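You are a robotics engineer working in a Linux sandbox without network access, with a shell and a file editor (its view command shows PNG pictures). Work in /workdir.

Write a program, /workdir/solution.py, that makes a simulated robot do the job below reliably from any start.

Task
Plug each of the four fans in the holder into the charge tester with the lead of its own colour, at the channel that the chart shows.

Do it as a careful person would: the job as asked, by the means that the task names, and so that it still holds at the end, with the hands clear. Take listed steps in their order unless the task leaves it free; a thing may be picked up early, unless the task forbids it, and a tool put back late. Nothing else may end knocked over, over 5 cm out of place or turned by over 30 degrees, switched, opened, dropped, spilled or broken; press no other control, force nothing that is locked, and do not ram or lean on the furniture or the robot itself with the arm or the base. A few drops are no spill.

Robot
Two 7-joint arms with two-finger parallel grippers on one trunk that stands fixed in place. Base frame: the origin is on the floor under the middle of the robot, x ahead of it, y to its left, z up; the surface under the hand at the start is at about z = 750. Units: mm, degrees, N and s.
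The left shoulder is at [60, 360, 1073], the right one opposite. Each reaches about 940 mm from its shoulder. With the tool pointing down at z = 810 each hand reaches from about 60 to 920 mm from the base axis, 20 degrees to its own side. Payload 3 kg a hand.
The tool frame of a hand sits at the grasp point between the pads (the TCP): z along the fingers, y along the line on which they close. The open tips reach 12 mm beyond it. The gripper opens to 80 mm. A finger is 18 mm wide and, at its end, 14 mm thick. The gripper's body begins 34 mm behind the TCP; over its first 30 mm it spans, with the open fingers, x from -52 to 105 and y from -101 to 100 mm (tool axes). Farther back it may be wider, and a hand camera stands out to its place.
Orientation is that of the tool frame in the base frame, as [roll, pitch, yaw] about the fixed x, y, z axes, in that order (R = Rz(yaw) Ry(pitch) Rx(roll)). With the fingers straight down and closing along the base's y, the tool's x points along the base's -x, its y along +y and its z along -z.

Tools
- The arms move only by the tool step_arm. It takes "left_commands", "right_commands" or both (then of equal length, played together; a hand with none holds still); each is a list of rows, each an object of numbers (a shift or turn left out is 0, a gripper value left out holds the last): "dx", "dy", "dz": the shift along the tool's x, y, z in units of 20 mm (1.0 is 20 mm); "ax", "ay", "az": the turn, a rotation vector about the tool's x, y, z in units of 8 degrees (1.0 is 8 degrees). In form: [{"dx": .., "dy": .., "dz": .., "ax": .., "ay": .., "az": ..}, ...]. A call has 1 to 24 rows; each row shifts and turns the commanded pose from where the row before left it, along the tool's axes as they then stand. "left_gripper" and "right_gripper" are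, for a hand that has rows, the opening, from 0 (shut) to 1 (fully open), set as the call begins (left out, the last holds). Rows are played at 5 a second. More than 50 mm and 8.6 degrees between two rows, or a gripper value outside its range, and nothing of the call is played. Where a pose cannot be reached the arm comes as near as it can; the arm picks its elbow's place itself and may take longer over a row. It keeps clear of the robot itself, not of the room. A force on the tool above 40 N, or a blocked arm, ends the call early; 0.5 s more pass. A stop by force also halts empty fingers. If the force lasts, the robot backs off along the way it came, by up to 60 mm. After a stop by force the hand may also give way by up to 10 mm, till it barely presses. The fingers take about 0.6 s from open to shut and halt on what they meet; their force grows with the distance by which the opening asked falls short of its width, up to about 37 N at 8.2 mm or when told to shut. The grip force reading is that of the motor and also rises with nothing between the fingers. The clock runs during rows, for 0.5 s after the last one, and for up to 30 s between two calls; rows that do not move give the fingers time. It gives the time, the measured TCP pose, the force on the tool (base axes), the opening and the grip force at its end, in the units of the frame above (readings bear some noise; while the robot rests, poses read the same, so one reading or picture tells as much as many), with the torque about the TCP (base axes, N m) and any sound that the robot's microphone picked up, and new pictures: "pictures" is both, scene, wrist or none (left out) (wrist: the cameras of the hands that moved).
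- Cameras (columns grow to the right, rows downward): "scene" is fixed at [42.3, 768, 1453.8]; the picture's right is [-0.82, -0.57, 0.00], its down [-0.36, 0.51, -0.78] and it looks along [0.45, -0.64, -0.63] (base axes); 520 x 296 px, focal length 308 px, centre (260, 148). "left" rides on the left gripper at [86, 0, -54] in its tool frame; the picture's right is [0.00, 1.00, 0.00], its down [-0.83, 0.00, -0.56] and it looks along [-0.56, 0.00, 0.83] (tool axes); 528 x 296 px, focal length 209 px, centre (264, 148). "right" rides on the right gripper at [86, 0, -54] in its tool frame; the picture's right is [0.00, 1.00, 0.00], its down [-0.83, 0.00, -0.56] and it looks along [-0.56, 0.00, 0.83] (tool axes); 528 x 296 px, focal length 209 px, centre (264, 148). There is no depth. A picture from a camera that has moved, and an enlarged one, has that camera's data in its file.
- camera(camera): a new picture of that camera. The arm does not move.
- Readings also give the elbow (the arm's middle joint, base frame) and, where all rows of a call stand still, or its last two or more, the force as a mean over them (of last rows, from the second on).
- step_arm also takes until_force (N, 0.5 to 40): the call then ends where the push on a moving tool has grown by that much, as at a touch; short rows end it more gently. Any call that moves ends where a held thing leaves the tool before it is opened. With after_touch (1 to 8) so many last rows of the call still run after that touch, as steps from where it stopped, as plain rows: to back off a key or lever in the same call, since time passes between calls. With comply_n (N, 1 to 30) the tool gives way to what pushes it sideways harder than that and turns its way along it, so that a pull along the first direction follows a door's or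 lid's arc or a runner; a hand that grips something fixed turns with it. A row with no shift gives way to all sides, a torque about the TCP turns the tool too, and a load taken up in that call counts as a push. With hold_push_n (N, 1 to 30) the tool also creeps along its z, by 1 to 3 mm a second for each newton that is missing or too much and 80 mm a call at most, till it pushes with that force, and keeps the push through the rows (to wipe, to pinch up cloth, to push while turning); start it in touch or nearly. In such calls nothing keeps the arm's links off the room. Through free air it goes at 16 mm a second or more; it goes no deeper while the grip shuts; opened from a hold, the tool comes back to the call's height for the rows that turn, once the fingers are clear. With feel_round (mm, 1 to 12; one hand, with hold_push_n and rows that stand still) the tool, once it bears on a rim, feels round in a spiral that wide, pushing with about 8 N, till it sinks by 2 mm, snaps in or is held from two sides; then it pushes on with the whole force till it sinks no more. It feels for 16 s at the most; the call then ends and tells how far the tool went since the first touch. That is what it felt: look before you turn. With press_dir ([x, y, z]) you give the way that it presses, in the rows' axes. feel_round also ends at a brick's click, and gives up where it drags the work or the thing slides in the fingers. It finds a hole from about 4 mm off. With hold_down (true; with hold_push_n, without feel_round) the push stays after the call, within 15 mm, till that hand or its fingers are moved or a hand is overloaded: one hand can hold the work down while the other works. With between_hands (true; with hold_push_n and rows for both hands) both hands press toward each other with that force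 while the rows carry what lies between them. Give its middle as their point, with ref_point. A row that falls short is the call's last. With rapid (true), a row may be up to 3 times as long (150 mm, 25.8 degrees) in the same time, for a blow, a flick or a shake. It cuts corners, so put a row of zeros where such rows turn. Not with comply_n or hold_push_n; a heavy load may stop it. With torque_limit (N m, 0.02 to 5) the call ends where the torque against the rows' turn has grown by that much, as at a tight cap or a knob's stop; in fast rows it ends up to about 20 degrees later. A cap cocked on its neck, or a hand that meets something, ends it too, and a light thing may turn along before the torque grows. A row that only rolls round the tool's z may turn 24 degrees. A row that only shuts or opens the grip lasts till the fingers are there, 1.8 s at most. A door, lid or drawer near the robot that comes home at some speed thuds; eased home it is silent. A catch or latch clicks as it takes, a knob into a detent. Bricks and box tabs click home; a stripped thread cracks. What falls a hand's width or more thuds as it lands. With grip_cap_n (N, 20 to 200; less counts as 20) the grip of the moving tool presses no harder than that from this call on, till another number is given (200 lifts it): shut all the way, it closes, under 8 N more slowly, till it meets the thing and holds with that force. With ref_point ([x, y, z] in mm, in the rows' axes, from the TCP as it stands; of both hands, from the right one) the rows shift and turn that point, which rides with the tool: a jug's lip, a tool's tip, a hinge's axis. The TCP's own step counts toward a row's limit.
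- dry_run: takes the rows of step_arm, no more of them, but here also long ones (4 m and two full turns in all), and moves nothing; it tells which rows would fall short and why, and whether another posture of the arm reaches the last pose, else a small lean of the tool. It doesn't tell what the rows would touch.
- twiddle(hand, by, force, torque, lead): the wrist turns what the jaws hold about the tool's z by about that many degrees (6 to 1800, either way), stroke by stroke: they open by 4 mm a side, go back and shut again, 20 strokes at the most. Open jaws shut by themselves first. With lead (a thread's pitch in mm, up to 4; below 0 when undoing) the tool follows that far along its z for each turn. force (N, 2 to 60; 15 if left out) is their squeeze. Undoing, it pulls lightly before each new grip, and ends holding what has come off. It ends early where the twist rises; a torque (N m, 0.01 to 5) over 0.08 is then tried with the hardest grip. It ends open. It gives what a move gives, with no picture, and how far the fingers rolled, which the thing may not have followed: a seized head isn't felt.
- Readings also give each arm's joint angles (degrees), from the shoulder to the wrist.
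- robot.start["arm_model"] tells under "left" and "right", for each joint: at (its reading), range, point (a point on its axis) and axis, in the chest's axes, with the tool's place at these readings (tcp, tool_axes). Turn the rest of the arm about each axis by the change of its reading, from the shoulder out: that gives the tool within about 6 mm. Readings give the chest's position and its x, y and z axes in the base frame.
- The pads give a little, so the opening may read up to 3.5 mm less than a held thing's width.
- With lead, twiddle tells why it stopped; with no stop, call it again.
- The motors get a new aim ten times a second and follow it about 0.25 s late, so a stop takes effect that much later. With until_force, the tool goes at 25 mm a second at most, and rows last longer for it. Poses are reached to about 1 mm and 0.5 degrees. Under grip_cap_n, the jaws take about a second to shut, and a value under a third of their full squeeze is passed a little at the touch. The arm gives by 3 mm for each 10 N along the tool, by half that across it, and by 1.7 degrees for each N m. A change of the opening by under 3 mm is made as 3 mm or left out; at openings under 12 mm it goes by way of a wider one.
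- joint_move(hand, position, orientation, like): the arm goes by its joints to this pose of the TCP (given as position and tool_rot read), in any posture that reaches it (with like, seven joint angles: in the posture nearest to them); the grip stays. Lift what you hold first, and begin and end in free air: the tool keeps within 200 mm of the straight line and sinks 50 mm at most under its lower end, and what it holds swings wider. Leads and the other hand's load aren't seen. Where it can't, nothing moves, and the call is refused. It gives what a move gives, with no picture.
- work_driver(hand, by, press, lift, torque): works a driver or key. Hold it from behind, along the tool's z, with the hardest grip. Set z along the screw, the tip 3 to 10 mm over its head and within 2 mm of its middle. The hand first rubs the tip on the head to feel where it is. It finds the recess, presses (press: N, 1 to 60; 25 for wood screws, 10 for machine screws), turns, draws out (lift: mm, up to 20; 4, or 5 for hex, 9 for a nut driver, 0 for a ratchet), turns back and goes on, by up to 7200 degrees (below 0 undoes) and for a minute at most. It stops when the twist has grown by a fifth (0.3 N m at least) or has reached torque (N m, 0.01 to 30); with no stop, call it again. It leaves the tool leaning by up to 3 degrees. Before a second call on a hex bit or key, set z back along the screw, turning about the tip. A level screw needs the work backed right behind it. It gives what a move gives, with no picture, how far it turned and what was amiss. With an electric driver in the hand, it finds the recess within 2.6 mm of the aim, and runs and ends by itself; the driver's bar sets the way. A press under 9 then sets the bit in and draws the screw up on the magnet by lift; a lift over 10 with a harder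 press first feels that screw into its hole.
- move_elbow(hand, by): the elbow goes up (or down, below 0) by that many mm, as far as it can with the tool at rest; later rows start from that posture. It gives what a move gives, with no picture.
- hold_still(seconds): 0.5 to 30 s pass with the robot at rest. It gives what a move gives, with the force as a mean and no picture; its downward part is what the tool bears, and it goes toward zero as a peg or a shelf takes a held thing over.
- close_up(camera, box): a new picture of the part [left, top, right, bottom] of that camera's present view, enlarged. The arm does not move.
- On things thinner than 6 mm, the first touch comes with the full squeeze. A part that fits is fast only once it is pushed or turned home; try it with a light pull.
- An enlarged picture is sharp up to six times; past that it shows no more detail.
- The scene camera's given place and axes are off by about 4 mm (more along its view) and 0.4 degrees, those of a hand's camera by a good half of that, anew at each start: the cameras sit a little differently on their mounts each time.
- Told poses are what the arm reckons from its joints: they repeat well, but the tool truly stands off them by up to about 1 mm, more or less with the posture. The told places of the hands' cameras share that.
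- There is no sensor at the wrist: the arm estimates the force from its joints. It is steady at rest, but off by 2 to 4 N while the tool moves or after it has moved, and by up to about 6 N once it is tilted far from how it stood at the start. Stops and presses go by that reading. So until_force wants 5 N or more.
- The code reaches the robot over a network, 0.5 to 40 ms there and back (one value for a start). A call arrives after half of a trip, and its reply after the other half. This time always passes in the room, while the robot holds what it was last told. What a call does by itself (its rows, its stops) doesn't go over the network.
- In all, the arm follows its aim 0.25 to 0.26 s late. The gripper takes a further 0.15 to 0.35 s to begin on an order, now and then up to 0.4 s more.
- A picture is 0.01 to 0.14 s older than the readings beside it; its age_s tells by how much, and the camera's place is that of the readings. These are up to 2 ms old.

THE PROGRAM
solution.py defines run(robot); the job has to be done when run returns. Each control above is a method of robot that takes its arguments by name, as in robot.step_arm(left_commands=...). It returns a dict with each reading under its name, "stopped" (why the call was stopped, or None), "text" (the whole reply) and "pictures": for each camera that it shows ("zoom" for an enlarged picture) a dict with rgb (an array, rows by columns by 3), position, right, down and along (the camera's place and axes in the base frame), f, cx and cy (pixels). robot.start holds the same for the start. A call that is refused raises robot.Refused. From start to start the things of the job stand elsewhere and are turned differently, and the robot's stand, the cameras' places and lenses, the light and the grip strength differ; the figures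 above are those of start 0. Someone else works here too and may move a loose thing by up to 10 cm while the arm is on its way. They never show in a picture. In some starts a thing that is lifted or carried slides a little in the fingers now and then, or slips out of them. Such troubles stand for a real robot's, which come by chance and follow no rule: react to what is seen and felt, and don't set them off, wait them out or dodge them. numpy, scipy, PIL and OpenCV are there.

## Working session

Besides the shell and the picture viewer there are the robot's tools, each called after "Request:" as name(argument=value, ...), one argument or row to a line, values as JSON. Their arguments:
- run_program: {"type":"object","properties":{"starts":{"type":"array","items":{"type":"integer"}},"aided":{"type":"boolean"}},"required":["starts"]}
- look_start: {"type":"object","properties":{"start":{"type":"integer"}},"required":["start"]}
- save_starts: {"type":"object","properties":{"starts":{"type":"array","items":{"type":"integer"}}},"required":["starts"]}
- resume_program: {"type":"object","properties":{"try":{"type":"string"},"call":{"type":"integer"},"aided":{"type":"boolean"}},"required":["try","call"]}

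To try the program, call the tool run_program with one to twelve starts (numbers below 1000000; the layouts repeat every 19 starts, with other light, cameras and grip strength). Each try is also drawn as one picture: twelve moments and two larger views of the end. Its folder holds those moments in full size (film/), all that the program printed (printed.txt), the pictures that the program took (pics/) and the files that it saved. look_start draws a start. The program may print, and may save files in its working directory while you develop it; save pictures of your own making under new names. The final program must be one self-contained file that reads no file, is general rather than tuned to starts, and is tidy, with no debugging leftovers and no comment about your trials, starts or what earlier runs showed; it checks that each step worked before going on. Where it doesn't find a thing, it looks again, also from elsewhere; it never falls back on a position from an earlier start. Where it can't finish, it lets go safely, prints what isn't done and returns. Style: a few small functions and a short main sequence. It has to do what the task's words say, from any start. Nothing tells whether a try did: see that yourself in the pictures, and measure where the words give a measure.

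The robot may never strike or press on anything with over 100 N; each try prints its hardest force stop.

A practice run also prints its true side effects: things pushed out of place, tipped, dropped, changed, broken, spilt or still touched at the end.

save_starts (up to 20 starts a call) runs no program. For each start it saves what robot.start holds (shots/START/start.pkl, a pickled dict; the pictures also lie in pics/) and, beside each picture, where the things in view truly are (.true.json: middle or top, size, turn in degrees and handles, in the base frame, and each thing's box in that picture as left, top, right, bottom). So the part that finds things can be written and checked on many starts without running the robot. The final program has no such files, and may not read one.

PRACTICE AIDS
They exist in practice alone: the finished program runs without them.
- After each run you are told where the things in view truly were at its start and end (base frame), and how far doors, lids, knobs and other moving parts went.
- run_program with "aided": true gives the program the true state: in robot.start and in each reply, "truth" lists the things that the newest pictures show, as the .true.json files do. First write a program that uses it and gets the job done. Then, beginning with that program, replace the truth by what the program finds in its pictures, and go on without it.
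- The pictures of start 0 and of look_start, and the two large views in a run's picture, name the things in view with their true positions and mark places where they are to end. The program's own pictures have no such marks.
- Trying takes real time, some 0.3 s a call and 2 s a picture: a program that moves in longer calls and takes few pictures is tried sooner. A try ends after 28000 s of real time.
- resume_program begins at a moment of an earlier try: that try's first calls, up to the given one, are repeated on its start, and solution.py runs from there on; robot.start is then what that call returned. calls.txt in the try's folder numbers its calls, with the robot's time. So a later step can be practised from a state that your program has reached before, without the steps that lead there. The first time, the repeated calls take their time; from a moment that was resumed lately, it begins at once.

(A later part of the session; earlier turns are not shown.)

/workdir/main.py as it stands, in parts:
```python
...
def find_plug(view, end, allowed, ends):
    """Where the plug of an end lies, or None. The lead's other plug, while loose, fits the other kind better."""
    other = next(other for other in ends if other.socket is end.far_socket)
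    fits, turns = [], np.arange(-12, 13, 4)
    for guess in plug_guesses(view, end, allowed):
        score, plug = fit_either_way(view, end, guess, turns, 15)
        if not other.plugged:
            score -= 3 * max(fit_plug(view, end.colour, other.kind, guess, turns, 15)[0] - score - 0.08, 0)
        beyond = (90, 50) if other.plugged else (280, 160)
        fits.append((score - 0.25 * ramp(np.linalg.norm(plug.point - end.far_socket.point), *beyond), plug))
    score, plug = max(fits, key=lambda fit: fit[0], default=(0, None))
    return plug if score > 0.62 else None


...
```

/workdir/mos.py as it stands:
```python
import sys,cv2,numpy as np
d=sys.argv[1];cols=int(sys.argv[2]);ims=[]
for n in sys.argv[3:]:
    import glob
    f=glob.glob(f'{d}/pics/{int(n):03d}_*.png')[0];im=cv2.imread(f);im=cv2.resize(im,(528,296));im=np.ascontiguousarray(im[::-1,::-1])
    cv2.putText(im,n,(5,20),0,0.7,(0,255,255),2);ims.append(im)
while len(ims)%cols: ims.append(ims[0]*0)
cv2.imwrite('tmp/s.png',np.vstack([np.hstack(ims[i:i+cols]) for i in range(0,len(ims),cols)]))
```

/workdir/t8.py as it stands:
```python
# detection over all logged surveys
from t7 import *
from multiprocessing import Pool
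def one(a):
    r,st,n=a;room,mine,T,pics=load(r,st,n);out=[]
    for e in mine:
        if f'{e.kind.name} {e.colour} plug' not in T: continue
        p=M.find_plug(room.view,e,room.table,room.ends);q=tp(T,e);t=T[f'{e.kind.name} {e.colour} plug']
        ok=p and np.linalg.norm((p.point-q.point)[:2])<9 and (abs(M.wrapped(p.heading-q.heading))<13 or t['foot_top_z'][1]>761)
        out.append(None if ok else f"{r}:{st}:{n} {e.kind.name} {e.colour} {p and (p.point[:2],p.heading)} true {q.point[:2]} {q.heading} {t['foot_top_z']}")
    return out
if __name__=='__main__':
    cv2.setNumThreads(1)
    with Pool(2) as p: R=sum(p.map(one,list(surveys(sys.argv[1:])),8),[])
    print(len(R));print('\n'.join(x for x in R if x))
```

```bash
cd /workdir && sed -i 's/beyond = (90, 50) if other.plugged else (280, 160)/beyond = (200, 100) if other.plugged else (280, 160)/' main.py && time OMP_NUM_THREADS=1 timeout 560 python3 t8.py 030 033 | cut -c1-170
```

```text
546
030:26:240 wide black (array([ 377., -124.]), np.int64(-101)) true [ 378.5 -124.5] -83.0 [750.0, 759.0]
030:33:79 small black (array([458., 504.]), np.int64(78)) true [460.7 512.8] 84.0 [750.0, 759.0]
030:33:273 wide black (array([387.,  -1.]), np.int64(-98)) true [387.5 -10.5] 84.0 [750.0, 759.0]
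030:33:295 wide black (array([387.,  -2.]), np.int64(-94)) true [387.6 -10.5] 85.0 [750.0, 759.0]
030:33:324 wide black (array([387.,  -1.]), np.int64(-94)) true [387.6 -10.5] 85.0 [750.0, 759.0]
030:33:350 wide black (array([350., -40.]), np.int64(-98)) true [349.5 -48.5] 84.0 [750.0, 759.0]
030:33:373 wide black (array([350., -40.]), np.int64(-98)) true [349.5 -48.5] 83.0 [750.0, 759.0]
030:33:405 wide black (array([349., -39.]), np.int64(-101)) true [348.3 -48.4] 81.0 [750.0, 759.0]
real	8m50.177s
user	17m17.997s
sys	0m8.203s
```

```bash
cd /workdir && awk 'length > 120 {print FILENAME": "FNR}' main.py; python3 -m pyflakes main.py 2>/dev/null; for f in $(grep -o "def [a-z_]*" main.py | cut -d' ' -f2 | sort -u); do c=$(grep -c "\b$f\b" main.py); [ $c -lt 2 ] && echo "once: $f"; done; cp main.py main_v11.py; cp main.py solution.py; python3 -c "import solution"
```

```text
(no output)
```

Request:
run_program(
  starts=[3031,3022,3023,3024,3025,3026,3027,3028,3029,3030],
  aided=false,
)

```text
start 3031: the program ran to its end; ended at 879 s after 457 calls; force stops 1, the hardest at 40 N; side effects: none; picture: runs/050_start3031/film.png
truly, at the start (base frame, mm): white lead middle [444.0, 72.0, 752.0]; wide white plug middle [423.0, -191.0, 754.0], turned 173.0 degrees; pink lead middle [327.0, 4.0, 752.0]; wide pink plug middle [334.0, -263.0, 754.0], turned -178.0 degrees; purple lead middle [446.0, -3.0, 754.0]; wide purple plug middle [445.0, -267.0, 754.0], turned 179.0 degrees; black lead middle [452.0, 56.0, 756.0]; wide black plug middle [484.0, -206.0, 754.0], turned -175.0 degrees; pink test fan middle [598.0, 214.0, 804.0], turned -180.0 degrees; purple test fan middle [598.0, 138.0, 804.0], turned -180.0 degrees; white test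 fan middle [598.0, 290.0, 804.0], turned -180.0 degrees; black test fan middle [598.0, 62.0, 804.0], turned -180.0 degrees; wiring chart middle [810.0, -23.0, 883.0], turned -91.0 degrees
truly, at the end (base frame, mm): white lead middle [422.0, 83.0, 768.0]; small white plug middle [502.0, 290.0, 796.0], turned -90.0 degrees; wide white plug middle [501.0, -123.0, 797.0], turned -90.0 degrees; pink lead middle [431.0, -4.0, 779.0]; small pink plug middle [502.0, 213.0, 796.0], turned -90.0 degrees; wide pink plug middle [501.0, -231.0, 797.0], turned -90.0 degrees; purple lead middle [386.0, 15.0, 770.0]; small purple plug middle [502.0, 138.0, 797.0], turned -90.0 degrees; wide purple plug middle [501.0, -69.0, 797.0], turned -90.0 degrees; black lead middle [417.0, 6.0, 771.0]; small black plug middle [502.0, 62.0, 797.0], turned -90.0 degrees; wide black plug middle [501.0, -177.0, 797.0], turned -90.0 degrees; red tape gun middle [459.0, 524.0, 779.0], turned 10.0 degrees; white test fan middle [598.0, 290.0, 804.0], turned 180.0 degrees; shipping label middle [680.0, 670.0, 825.0], turned -90.0 degrees; pink test fan middle [598.0, 214.0, 804.0], turned -180.0 degrees

start 3022: the program ran to its end; ended at 790 s after 394 calls; force stops 2, the hardest at 40 N; side effects: none; picture: runs/050_start3022/film.png
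truly, at the start (base frame, mm): white lead middle [454.0, 154.0, 752.0]; small white plug middle [504.0, 411.0, 754.0], turned -11.0 degrees; wide white plug middle [403.0, -106.0, 754.0], turned 170.0 degrees; pink lead middle [324.0, 8.0, 754.0]; small pink plug middle [309.0, 271.0, 754.0], turned 3.0 degrees; wide pink plug middle [336.0, -258.0, 754.0], turned 178.0 degrees; purple lead middle [452.0, 55.0, 753.0]; small purple plug middle [484.0, 314.0, 754.0], turned -5.0 degrees; wide purple plug middle [421.0, -208.0, 754.0], turned 173.0 degrees; black lead middle [328.0, 12.0, 752.0]; small black plug middle [350.0, 274.0, 754.0], turned -6.0 degrees; wide black plug middle [300.0, -254.0, 754.0], turned 175.0 degrees; white test fan middle [598.0, 340.0, 804.0], turned -180.0 degrees; pink test fan middle [598.0, 264.0, 804.0], turned -180.0 degrees; purple test fan middle [598.0, 188.0, 804.0], turned -180.0 degrees; black test fan middle [598.0, 112.0, 804.0], turned -180.0 degrees
truly, at the end (base frame, mm): white lead middle [420.0, 135.0, 771.0]; small white plug middle [502.0, 341.0, 796.0], turned -90.0 degrees; wide white plug middle [500.0, -73.0, 797.0], turned -90.0 degrees; pink lead middle [431.0, 41.0, 784.0]; small pink plug middle [502.0, 264.0, 796.0], turned -90.0 degrees; wide pink plug middle [501.0, -181.0, 797.0], turned -90.0 degrees; purple lead middle [380.0, 86.0, 764.0]; small purple plug middle [502.0, 188.0, 796.0], turned -90.0 degrees; wide purple plug middle [500.0, -19.0, 797.0], turned -90.0 degrees; black lead middle [407.0, -36.0, 772.0]; small black plug middle [502.0, 112.0, 796.0], turned -90.0 degrees; wide black plug middle [501.0, -127.0, 797.0], turned -90.0 degrees; red tape gun middle [459.0, 574.0, 779.0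], turned 10.0 degrees; white test fan middle [598.0, 340.0, 804.0], turned 180.0 degrees; pink test fan middle [598.0, 264.0, 804.0], turned -180.0 degrees; purple test fan middle [598.0, 188.0, 804.0], turned 180.0 degrees

start 3023: the program ran to its end; ended at 812 s after 416 calls; force stops 1, the hardest at 40 N; side effects: none; picture: runs/050_start3023/film.png
truly, at the start (base frame, mm): white lead middle [511.0, 38.0, 752.0]; small white plug middle [508.0, 302.0, 754.0], turned 1.0 degrees; wide white plug middle [513.0, -230.0, 754.0], turned -179.0 degrees; pink lead middle [452.0, 118.0, 752.0]; small pink plug middle [500.0, 378.0, 754.0], turned -10.0 degrees; wide pink plug middle [403.0, -145.0, 754.0], turned 170.0 degrees; purple lead middle [558.0, 102.0, 752.0]; small purple plug middle [563.0, 366.0, 754.0], turned -1.0 degrees; wide purple plug middle [551.0, -165.0, 754.0], turned 179.0 degrees; black lead middle [451.0, 90.0, 753.0]; small black plug middle [429.0, 350.0, 754.0], turned 5.0 degrees; wide black plug middle [481.0, -174.0, 754.0], turned -174.0 degrees; pink test fan middle [698.0, 264.0, 804.0], turned -180.0 degrees; white test fan middle [698.0, 340.0, 804.0], turned -180.0 degrees; purple test fan middle [698.0, 188.0, 804.0], turned -180.0 degrees; black test fan middle [698.0, 112.0, 804.0], turned -180.0 degrees
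truly, at the end (base frame, mm): white lead middle [522.0, 134.0, 767.0]; small white plug middle [602.0, 341.0, 796.0], turned -90.0 degrees; wide white plug middle [600.0, -73.0, 797.0], turned -90.0 degrees; pink lead middle [533.0, 41.0, 779.0]; small pink plug middle [602.0, 264.0, 796.0], turned -89.0 degrees; wide pink plug middle [601.0, -181.0, 797.0], turned -90.0 degrees; purple lead middle [471.0, 73.0, 767.0]; small purple plug middle [602.0, 188.0, 796.0], turned -90.0 degrees; wide purple plug middle [601.0, -19.0, 797.0], turned -90.0 degrees; black lead middle [503.0, -28.0, 770.0]; small black plug middle [602.0, 112.0, 796.0], turned -90.0 degrees; wide black plug middle [601.0, -127.0, 796.0], turned -90.0 degrees; red tape gun middle [559.0, 574.0, 779.0], turned 10.0 degrees; white test fan middle [698.0, 340.0, 804.0], turned 180.0 degrees; pink test fan middle [698.0, 264.0, 804.0], turned -180.0 degrees

start 3024: the program ran to its end; ended at 819 s after 419 calls; force stops 3, the hardest at 40 N; side effects: none; picture: runs/050_start3024/film.png
truly, at the start (base frame, mm): white lead middle [423.0, 52.0, 752.0]; small white plug middle [431.0, 311.0, 754.0], turned 12.0 degrees; wide white plug middle [384.0, -213.0, 754.0], turned 171.0 degrees; pink lead middle [479.0, 185.0, 752.0]; small pink plug middle [440.0, 444.0, 754.0], turned 8.0 degrees; wide pink plug middle [523.0, -75.0, 754.0], turned -166.0 degrees; purple lead middle [472.0, 131.0, 754.0]; small purple plug middle [470.0, 390.0, 754.0], turned -3.0 degrees; wide purple plug middle [499.0, -130.0, 754.0], turned -168.0 degrees; black lead middle [377.0, 130.0, 752.0]; small black plug middle [404.0, 393.0, 754.0], turned -6.0 degrees; wide black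 plug middle [348.0, -136.0, 754.0], turned 174.0 degrees; pink test fan middle [648.0, 314.0, 804.0], turned -180.0 degrees; white test fan middle [648.0, 390.0, 804.0], turned -180.0 degrees; purple test fan middle [648.0, 238.0, 804.0], turned -180.0 degrees; black test fan middle [648.0, 162.0, 804.0], turned -180.0 degrees
truly, at the end (base frame, mm): white lead middle [471.0, 184.0, 768.0]; small white plug middle [552.0, 390.0, 796.0], turned -90.0 degrees; wide white plug middle [550.0, -23.0, 797.0], turned -90.0 degrees; pink lead middle [491.0, 94.0, 774.0]; small pink plug middle [552.0, 314.0, 796.0], turned -90.0 degrees; wide pink plug middle [550.0, -131.0, 797.0], turned -90.0 degrees; purple lead middle [418.0, 133.0, 769.0]; small purple plug middle [552.0, 238.0, 796.0], turned -90.0 degrees; wide purple plug middle [551.0, 31.0, 797.0], turned -90.0 degrees; black lead middle [422.0, 40.0, 770.0]; small black plug middle [552.0, 162.0, 796.0], turned -90.0 degrees; wide black plug middle [551.0, -77.0, 797.0], turned -90.0 degrees; red tape gun middle [509.0, 624.0, 779.0], turned 10.0 degrees; white test fan middle [648.0, 390.0, 804.0], turned -180.0 degrees; pink test fan middle [648.0, 314.0, 804.0], turned -180.0 degrees; purple test fan middle [648.0, 238.0, 804.0], turned 180.0 degrees

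start 3025: the program ran to its end; ended at 1010 s after 546 calls; force stops 1, the hardest at 40 N; side effects: none; picture: runs/050_start3025/film.png
truly, at the start (base frame, mm): white lead middle [464.0, 54.0, 752.0]; small white plug middle [428.0, 311.0, 754.0], turned 3.0 degrees; wide white plug middle [509.0, -206.0, 754.0], turned -170.0 degrees; pink lead middle [270.0, 121.0, 752.0]; wide pink plug middle [264.0, -144.0, 754.0], turned 178.0 degrees; purple lead middle [444.0, 127.0, 753.0]; wide purple plug middle [455.0, -135.0, 754.0], turned -177.0 degrees; black lead middle [274.0, 52.0, 753.0]; wide black plug middle [293.0, -207.0, 754.0], turned -178.0 degrees; white test fan middle [598.0, 390.0, 804.0], turned -180.0 degrees; pink test fan middle [598.0, 314.0, 804.0], turned -180.0 degrees; purple test fan middle [598.0, 238.0, 804.0], turned -180.0 degrees; black test fan middle [598.0, 162.0, 804.0], turned -180.0 degrees; wiring chart middle [819.0, 110.0, 883.0], turned -90.0 degrees; red tape gun middle [459.0, 624.0, 779.0], turned 10.0 degrees
truly, at the end (base frame, mm): white lead middle [415.0, 181.0, 775.0]; small white plug middle [502.0, 390.0, 796.0], turned -90.0 degrees; wide white plug middle [501.0, -23.0, 797.0], turned -90.0 degrees; pink lead middle [433.0, 93.0, 788.0]; small pink plug middle [502.0, 314.0, 796.0], turned -90.0 degrees; wide pink plug middle [501.0, -131.0, 797.0], turned -90.0 degrees; purple lead middle [398.0, 140.0, 767.0]; small purple plug middle [502.0, 238.0, 796.0], turned -90.0 degrees; wide purple plug middle [500.0, 31.0, 796.0], turned -90.0 degrees; black lead middle [373.0, 46.0, 768.0]; small black plug middle [502.0, 162.0, 796.0], turned -90.0 degrees; wide black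 plug middle [501.0, -77.0, 797.0], turned -90.0 degrees; white test fan middle [598.0, 390.0, 804.0], turned -180.0 degrees; red tape gun middle [459.0, 624.0, 779.0], turned 10.0 degrees; pink test fan middle [598.0, 314.0, 804.0], turned -180.0 degrees; purple test fan middle [598.0, 238.0, 804.0], turned -180.0 degrees

start 3026: the program ran to its end; ended at 1644 s after 874 calls; force stops 6, the hardest at 40 N; side effects: none; picture: runs/050_start3026/film.png
truly, at the start (base frame, mm): white lead middle [423.0, 10.0, 752.0]; wide white plug middle [422.0, -257.0, 754.0], turned 180.0 degrees; pink lead middle [320.0, 83.0, 752.0]; wide pink plug middle [300.0, -184.0, 754.0], turned 176.0 degrees; purple lead middle [474.0, 16.0, 752.0]; small purple plug middle [472.0, 280.0, 754.0], turned 0.0 degrees; wide purple plug middle [475.0, -252.0, 754.0], turned -180.0 degrees; black lead middle [380.0, 97.0, 752.0]; wide black plug middle [350.0, -169.0, 754.0], turned 174.0 degrees; pink test fan middle [598.0, 214.0, 804.0], turned -180.0 degrees; white test fan middle [598.0, 290.0, 804.0], turned -180.0 degrees; purple test fan middle [598.0, 138.0, 804.0], turned -180.0 degrees; black test fan middle [598.0, 62.0, 804.0], turned -180.0 degrees
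truly, at the end (base frame, mm): white lead middle [421.0, 83.0, 768.0]; small white plug middle [502.0, 290.0, 796.0], turned -90.0 degrees; wide white plug middle [501.0, -123.0, 797.0], turned -90.0 degrees; pink lead middle [430.0, -6.0, 784.0]; small pink plug middle [502.0, 213.0, 796.0], turned -89.0 degrees; wide pink plug middle [501.0, -231.0, 797.0], turned -90.0 degrees; purple lead middle [374.0, 18.0, 765.0]; small purple plug middle [502.0, 138.0, 796.0], turned -90.0 degrees; wide purple plug middle [501.0, -69.0, 797.0], turned -90.0 degrees; black lead middle [395.0, -43.0, 776.0]; small black plug middle [502.0, 62.0, 796.0], turned -90.0 degrees; wide black plug middle [501.0, -177.0, 797.0], turned -90.0 degrees; red tape gun middle [459.0, 524.0, 779.0], turned 10.0 degrees; white test fan middle [598.0, 290.0, 804.0], turned -180.0 degrees; shipping label middle [680.0, 670.0, 825.0], turned -90.0 degrees; pink test fan middle [598.0, 214.0, 804.0], turned -180.0 degrees
truly, parts that move: brown carton right top flap turns from 90 (shut) to 0 (open) degrees: -0 at the start, -0 to -0 on the way, -0 at the end; brown carton right wall turns from 90 (shut) to 0 (open) degrees: 2 at the start, 2 to 2 on the way, 2 at the end
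A plug slipped out of the right hand.
A plug slipped out of the right hand.

start 3027: the program ran to its end; ended at 927 s after 480 calls; force stops 1, the hardest at 40 N; side effects: none; picture: runs/050_start3027/film.png
truly, at the start (base frame, mm): white lead middle [455.0, 8.0, 752.0]; small white plug middle [484.0, 262.0, 754.0], turned 9.0 degrees; wide white plug middle [404.0, -251.0, 754.0], turned 172.0 degrees; pink lead middle [290.0, 76.0, 752.0]; small pink plug middle [287.0, 340.0, 754.0], turned 0.0 degrees; wide pink plug middle [291.0, -192.0, 754.0], turned -180.0 degrees; purple lead middle [450.0, 106.0, 753.0]; small purple plug middle [447.0, 365.0, 754.0], turned 0.0 degrees; wide purple plug middle [454.0, -157.0, 754.0], turned -175.0 degrees; black lead middle [372.0, 111.0, 752.0]; small black plug middle [370.0, 375.0, 754.0], turned 0.0 degrees; wide black plug middle [373.0, -156.0, 754.0], turned -180.0 degrees; pink test fan middle [598.0, 264.0, 804.0], turned -180.0 degrees; purple test fan middle [598.0, 188.0, 804.0], turned -180.0 degrees; white test fan middle [598.0, 340.0, 804.0], turned -180.0 degrees; black test fan middle [598.0, 112.0, 804.0], turned -180.0 degrees
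truly, at the end (base frame, mm): white lead middle [426.0, 129.0, 769.0]; small white plug middle [502.0, 340.0, 796.0], turned -90.0 degrees; wide white plug middle [500.0, -73.0, 797.0], turned -90.0 degrees; pink lead middle [434.0, 43.0, 787.0]; small pink plug middle [502.0, 264.0, 796.0], turned -90.0 degrees; wide pink plug middle [501.0, -181.0, 797.0], turned -90.0 degrees; purple lead middle [396.0, 132.0, 768.0]; small purple plug middle [502.0, 189.0, 796.0], turned -90.0 degrees; wide purple plug middle [500.0, -19.0, 797.0], turned -90.0 degrees; black lead middle [373.0, 1.0, 768.0]; small black plug middle [502.0, 112.0, 796.0], turned -90.0 degrees; wide black plug middle [501.0, -127.0, 797.0], turned -90.0 degrees; red tape gun middle [459.0, 574.0, 779.0], turned 10.0 degrees; white test fan middle [598.0, 340.0, 804.0], turned -180.0 degrees; pink test fan middle [598.0, 264.0, 804.0], turned -180.0 degrees; shipping label middle [680.0, 720.0, 825.0], turned -90.0 degrees

start 3028: the program ran to its end; ended at 935 s after 457 calls; force stops 0; side effects: none; picture: runs/050_start3028/film.png
truly, at the start (base frame, mm): white lead middle [444.0, 71.0, 752.0]; small white plug middle [431.0, 332.0, 754.0], turned 2.0 degrees; wide white plug middle [456.0, -192.0, 754.0], turned -177.0 degrees; pink lead middle [325.0, 60.0, 752.0]; small pink plug middle [276.0, 319.0, 754.0], turned 11.0 degrees; wide pink plug middle [375.0, -204.0, 754.0], turned -169.0 degrees; purple lead middle [436.0, 132.0, 753.0]; small purple plug middle [458.0, 393.0, 754.0], turned -2.0 degrees; wide purple plug middle [434.0, -131.0, 754.0], turned -170.0 degrees; black lead middle [360.0, 167.0, 752.0]; small black plug middle [368.0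, 429.0, 754.0], turned -2.0 degrees; wide black plug middle [373.0, -97.0, 754.0], turned -168.0 degrees; pink test fan middle [598.0, 314.0, 804.0], turned -180.0 degrees; purple test fan middle [598.0, 238.0, 804.0], turned -180.0 degrees; white test fan middle [598.0, 390.0, 804.0], turned -180.0 degrees; wiring chart middle [811.0, 104.0, 883.0], turned -91.0 degrees
truly, at the end (base frame, mm): white lead middle [418.0, 185.0, 774.0]; small white plug middle [502.0, 390.0, 796.0], turned -90.0 degrees; wide white plug middle [500.0, -23.0, 797.0], turned -90.0 degrees; pink lead middle [431.0, 93.0, 789.0]; small pink plug middle [502.0, 314.0, 796.0], turned -90.0 degrees; wide pink plug middle [500.0, -131.0, 796.0], turned -90.0 degrees; purple lead middle [381.0, 161.0, 767.0]; small purple plug middle [502.0, 238.0, 796.0], turned -90.0 degrees; wide purple plug middle [501.0, 31.0, 797.0], turned -90.0 degrees; black lead middle [378.0, 64.0, 768.0]; small black plug middle [502.0, 162.0, 796.0], turned -90.0 degrees; wide black plug middle [500.0, -77.0, 797.0], turned -90.0 degrees; white test fan middle [598.0, 390.0, 804.0], turned -180.0 degrees; red tape gun middle [459.0, 624.0, 779.0], turned 10.0 degrees; pink test fan middle [598.0, 314.0, 804.0], turned -180.0 degrees; purple test fan middle [598.0, 238.0, 804.0], turned -180.0 degrees

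start 3029: the program ran to its end; ended at 928 s after 487 calls; force stops 1, the hardest at 40 N; side effects: none; picture: runs/050_start3029/film.png
truly, at the start (base frame, mm): white lead middle [410.0, 25.0, 753.0]; wide white plug middle [412.0, -237.0, 754.0], turned -175.0 degrees; pink lead middle [413.0, 152.0, 752.0]; wide pink plug middle [431.0, -111.0, 754.0], turned -178.0 degrees; purple lead middle [467.0, 20.0, 752.0]; small purple plug middle [447.0, 283.0, 754.0], turned 4.0 degrees; wide purple plug middle [486.0, -247.0, 754.0], turned -176.0 degrees; black lead middle [321.0, 90.0, 752.0]; wide black plug middle [366.0, -174.0, 754.0], turned -170.0 degrees; pink test fan middle [598.0, 264.0, 804.0], turned -180.0 degrees; white test fan middle [598.0, 340.0, 804.0], turned -180.0 degrees; purple test fan middle [598.0, 188.0, 804.0], turned -180.0 degrees; black test fan middle [598.0, 112.0, 804.0], turned -180.0 degrees; wiring chart middle [818.0, 36.0, 883.0], turned -91.0 degrees
truly, at the end (base frame, mm): white lead middle [434.0, 129.0, 770.0]; small white plug middle [501.0, 341.0, 796.0], turned -90.0 degrees; wide white plug middle [501.0, -73.0, 796.0], turned -90.0 degrees; pink lead middle [445.0, 48.0, 781.0]; small pink plug middle [502.0, 264.0, 796.0], turned -90.0 degrees; wide pink plug middle [501.0, -181.0, 797.0], turned -90.0 degrees; purple lead middle [382.0, 109.0, 769.0]; small purple plug middle [502.0, 188.0, 796.0], turned -90.0 degrees; wide purple plug middle [501.0, -19.0, 797.0], turned -90.0 degrees; black lead middle [372.0, -1.0, 768.0]; small black plug middle [502.0, 112.0, 796.0], turned -90.0 degrees; wide black plug middle [501.0, -127.0, 797.0], turned -90.0 degrees; red tape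 gun middle [459.0, 574.0, 779.0], turned 10.0 degrees; white test fan middle [598.0, 340.0, 804.0], turned 180.0 degrees; pink test fan middle [598.0, 264.0, 804.0], turned -180.0 degrees; shipping label middle [680.0, 720.0, 825.0], turned -90.0 degrees

start 3030: the program ran to its end; ended at 800 s after 414 calls; force stops 0; side effects: none; picture: runs/050_start3030/film.png
truly, at the start (base frame, mm): white lead middle [452.0, 151.0, 752.0]; wide white plug middle [424.0, -114.0, 754.0], turned 174.0 degrees; pink lead middle [276.0, 10.0, 752.0]; wide pink plug middle [291.0, -258.0, 754.0], turned -177.0 degrees; purple lead middle [475.0, 38.0, 752.0]; wide purple plug middle [465.0, -230.0, 754.0], turned 179.0 degrees; black lead middle [365.0, 26.0, 752.0]; wide black plug middle [362.0, -241.0, 754.0], turned 180.0 degrees; pink test fan middle [598.0, 264.0, 804.0], turned -180.0 degrees; white test fan middle [598.0, 340.0, 804.0], turned -180.0 degrees; purple test fan middle [598.0, 188.0, 804.0], turned -180.0 degrees; black test fan middle [598.0, 112.0, 804.0], turned -180.0 degrees; wiring chart middle [812.0, 64.0, 883.0], turned -90.0 degrees; red tape gun middle [459.0, 574.0, 779.0], turned 10.0 degrees
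truly, at the end (base frame, mm): white lead middle [421.0, 134.0, 768.0]; small white plug middle [502.0, 340.0, 796.0], turned -90.0 degrees; wide white plug middle [501.0, -73.0, 797.0], turned -90.0 degrees; pink lead middle [433.0, 44.0, 789.0]; small pink plug middle [501.0, 264.0, 796.0], turned -90.0 degrees; wide pink plug middle [501.0, -181.0, 797.0], turned -90.0 degrees; purple lead middle [373.0, 78.0, 767.0]; small purple plug middle [502.0, 188.0, 796.0], turned -90.0 degrees; wide purple plug middle [500.0, -19.0, 797.0], turned -90.0 degrees; black lead middle [373.0, -1.0, 769.0]; small black plug middle [502.0, 112.0, 796.0], turned -90.0 degrees; wide black plug middle [501.0, -127.0, 797.0], turned -90.0 degrees; red tape gun middle [459.0, 574.0, 779.0], turned 10.0 degrees; white test fan middle [598.0, 340.0, 804.0], turned 180.0 degrees; pink test fan middle [598.0, 264.0, 804.0], turned -180.0 degrees; shipping label middle [680.0, 720.0, 825.0], turned -90.0 degrees
```

View /workdir/runs/050_start3026/film.png

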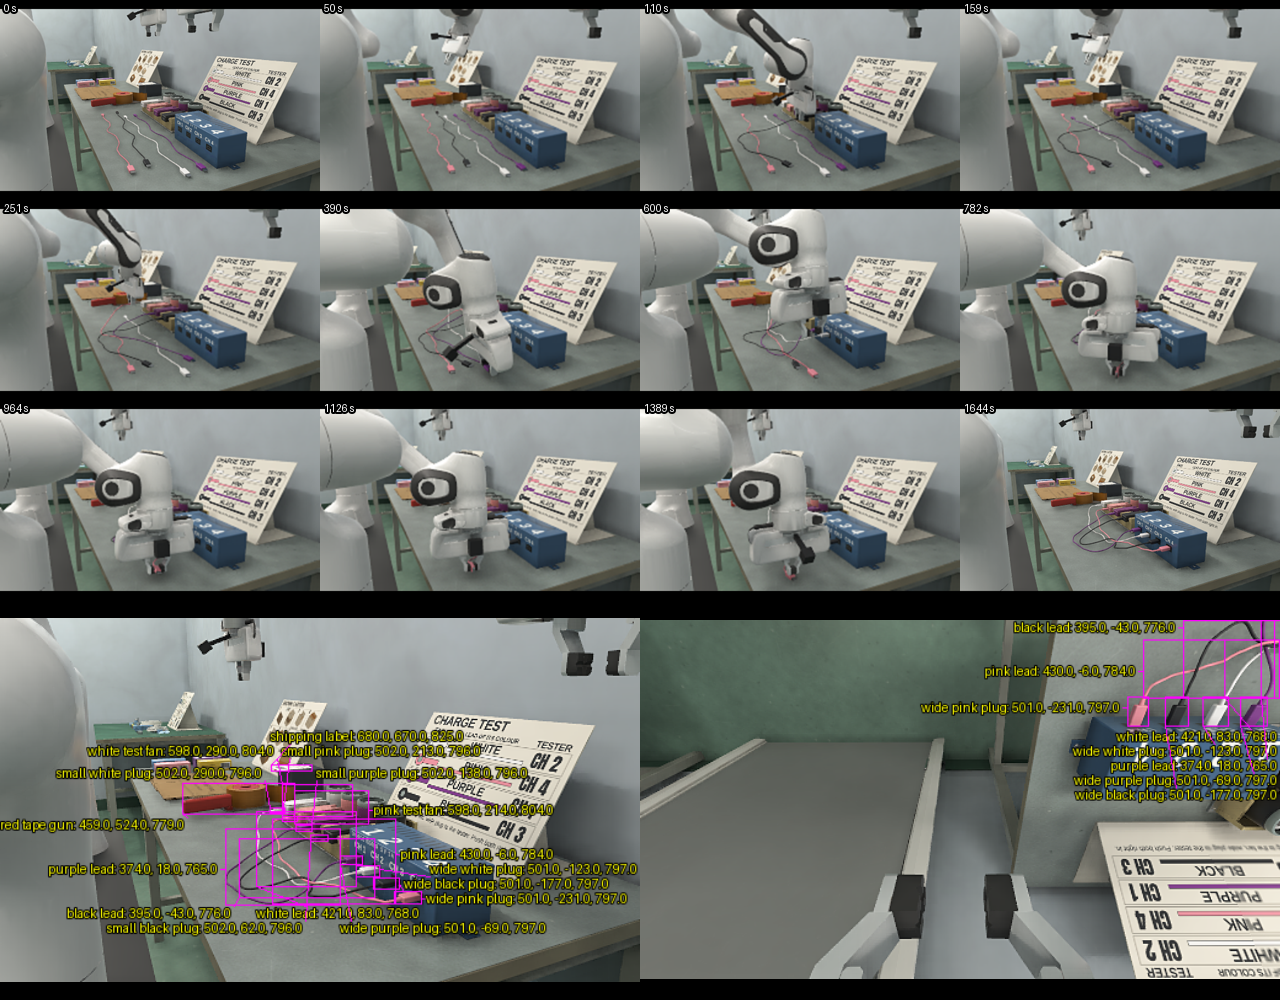

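```bash
cd /workdir; ls runs/050_start3026/pics | grep png | tr '\n' ' '; grep -c . runs/050_start3026/calls.txt; cat runs/050_start3026/printed.txt
```

```text
000_left.png 000_right.png 000_scene.png 002_zoom.png 005_zoom.png 008_right.png 011_zoom.png 014_zoom.png 018_zoom.png 021_zoom.png 024_zoom.png 027_zoom.png 031_left.png 033_zoom.png 037_zoom.png 039_zoom.png 042_zoom.png 046_zoom.png 052_left.png 053_zoom.png 057_zoom.png 089_left.png 090_zoom.png 094_zoom.png 115_left.png 116_zoom.png 120_zoom.png 148_left.png 149_zoom.png 153_zoom.png 179_left.png 180_zoom.png 183_zoom.png 202_left.png 203_zoom.png 206_zoom.png 233_right.png 234_zoom.png 238_zoom.png 258_right.png 259_zoom.png 263_zoom.png 289_right.png 290_zoom.png 293_zoom.png 310_right.png 311_zoom.png 314_zoom.png 339_right.png 340_zoom.png 343_zoom.png 367_right.png 368_zoom.png 371_zoom.png 396_right.png 397_zoom.png 401_zoom.png 414_right.png 415_zoom.png 418_zoom.png 432_right.png 433_zoom.png 436_zoom.png 455_right.png 456_zoom.png 459_zoom.png 484_right.png 485_zoom.png 488_zoom.png 512_right.png 513_zoom.png 516_zoom.png 554_right.png 555_zoom.png 558_zoom.png 581_right.png 582_zoom.png 585_zoom.png 615_right.png 616_zoom.png 619_zoom.png 644_right.png 645_zoom.png 648_zoom.png 677_right.png 678_zoom.png 681_zoom.png 711_right.png 712_zoom.png 715_zoom.png 744_right.png 745_zoom.png 748_zoom.png 762_right.png 763_zoom.png 780_right.png 781_zoom.png 787_zoom.png 817_right.png 818_zoom.png 821_zoom.png 848_right.png 849_zoom.png 853_zoom.png 874
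A plug slipped out of the right hand.
A plug slipped out of the right hand.
```

```bash
cd /workdir && python3 mos.py runs/050_start3026 4 401 418 436 459 488 516 558 585 619 648 681 715 748 763 781 787 && python3 -c "
import cv2; im=cv2.imread('tmp/s.png'); cv2.imwrite('tmp/s.png',cv2.resize(im,None,fx=0.75,fy=0.75,interpolation=cv2.INTER_AREA))"
```

```text
(no output)
```

View /workdir/tmp/s.png

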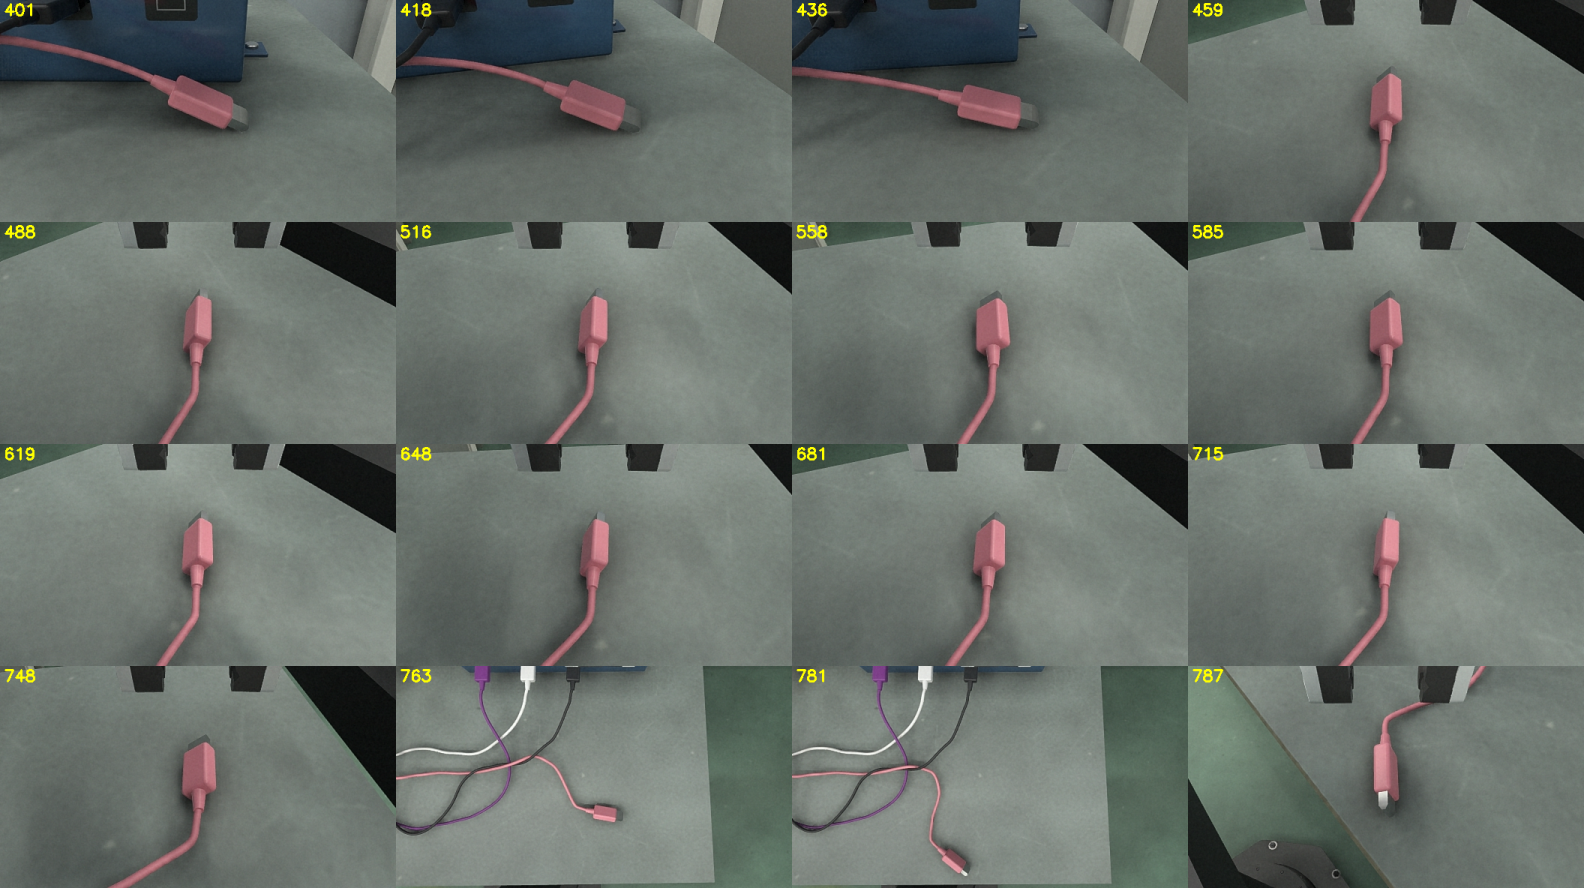

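```bash
cd /workdir && sed -n '366,398p;452,457p' runs/050_start3026/calls.txt | tr '\n' ';'; SOCK=510,290 PLUGGED="small,wide purple,wide white,wide black" python3 mk.py 7; python3 mos.py runs/050_start3026 3 340 368 371 397 415 456
```

```text
366 693.8 s camera;367 693.8 s close_up;368 696.2 s dry_run;369 698.6 s step_arm;370 698.6 s close_up;371 701.2 s step_arm;372 703.3 s step_arm;373 704.4 s step_arm;374 708.2 s step_arm;375 709.3 s step_arm;376 711.6 s step_arm;377 712.9 s step_arm;378 715.2 s step_arm;379 717.7 s step_arm;380 719.3 s step_arm;381 721.1 s joint_move;382 722.2 s step_arm;383 722.2 s camera;384 722.3 s close_up;385 724.1 s dry_run;386 726.7 s step_arm;387 726.7 s close_up;388 729.0 s step_arm;389 730.9 s step_arm;390 732.0 s step_arm;391 735.0 s step_arm;392 736.1 s step_arm;393 738.5 s step_arm;394 740.0 s step_arm;395 742.6 s step_arm;396 743.7 s step_arm;397 745.6 s step_arm;398 746.7 s step_arm;452 845.3 s step_arm;453 846.4 s step_arm;454 848.7 s step_arm;455 850.4 s step_arm;456 854.1 s step_arm;457 855.6 s step_arm;['small white', 'wide white', 'small pink', 'small purple', 'wide purple', 'small black', 'wide black']
```

Request:
resume_program(
  try="050_start3026",
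  call=456,
  aided=true,
)

```text
start 3026: the program ran to its end; ended at 1250 s after 210 calls; force stops 3, the hardest at 40 N; side effects: none; picture: runs/051_start3026/film.png
truly, at the start (base frame, mm): white lead middle [423.0, 10.0, 752.0]; wide white plug middle [422.0, -257.0, 754.0], turned 180.0 degrees; pink lead middle [320.0, 83.0, 752.0]; wide pink plug middle [300.0, -184.0, 754.0], turned 176.0 degrees; purple lead middle [474.0, 16.0, 752.0]; small purple plug middle [472.0, 280.0, 754.0], turned 0.0 degrees; wide purple plug middle [475.0, -252.0, 754.0], turned -180.0 degrees; black lead middle [380.0, 97.0, 752.0]; wide black plug middle [350.0, -169.0, 754.0], turned 174.0 degrees; pink test fan middle [598.0, 214.0, 804.0], turned -180.0 degrees; white test fan middle [598.0, 290.0, 804.0], turned -180.0 degrees; purple test fan middle [598.0, 138.0, 804.0], turned -180.0 degrees; black test fan middle [598.0, 62.0, 804.0], turned -180.0 degrees
truly, at the end (base frame, mm): white lead middle [421.0, 83.0, 768.0]; small white plug middle [502.0, 289.0, 796.0], turned -90.0 degrees; wide white plug middle [500.0, -123.0, 797.0], turned -90.0 degrees; pink lead middle [430.0, -7.0, 784.0]; small pink plug middle [502.0, 213.0, 796.0], turned -89.0 degrees; wide pink plug middle [501.0, -231.0, 797.0], turned -90.0 degrees; purple lead middle [375.0, 15.0, 766.0]; small purple plug middle [502.0, 138.0, 796.0], turned -90.0 degrees; wide purple plug middle [501.0, -69.0, 796.0], turned -90.0 degrees; black lead middle [390.0, -26.0, 774.0]; small black plug middle [502.0, 61.0, 796.0], turned -90.0 degrees; wide black plug middle [500.0, -177.0, 796.0], turned -90.0 degrees; red tape gun middle [459.0, 524.0, 779.0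], turned 10.0 degrees; white test fan middle [598.0, 290.0, 804.0], turned -180.0 degrees; shipping label middle [680.0, 670.0, 825.0], turned -90.0 degrees; pink test fan middle [598.0, 214.0, 804.0], turned -180.0 degrees
truly, parts that move: brown carton right top flap turns from 90 (shut) to 0 (open) degrees: -0 at the start, -0 to -0 on the way, -0 at the end; brown carton right wall turns from 90 (shut) to 0 (open) degrees: 2 at the start, 2 to 2 on the way, 2 at the end; brown carton right bottom flap turns from 90 (shut) to 0 (open) degrees: -0 at the start, -0 to -0 on the way, -0 at the end
```

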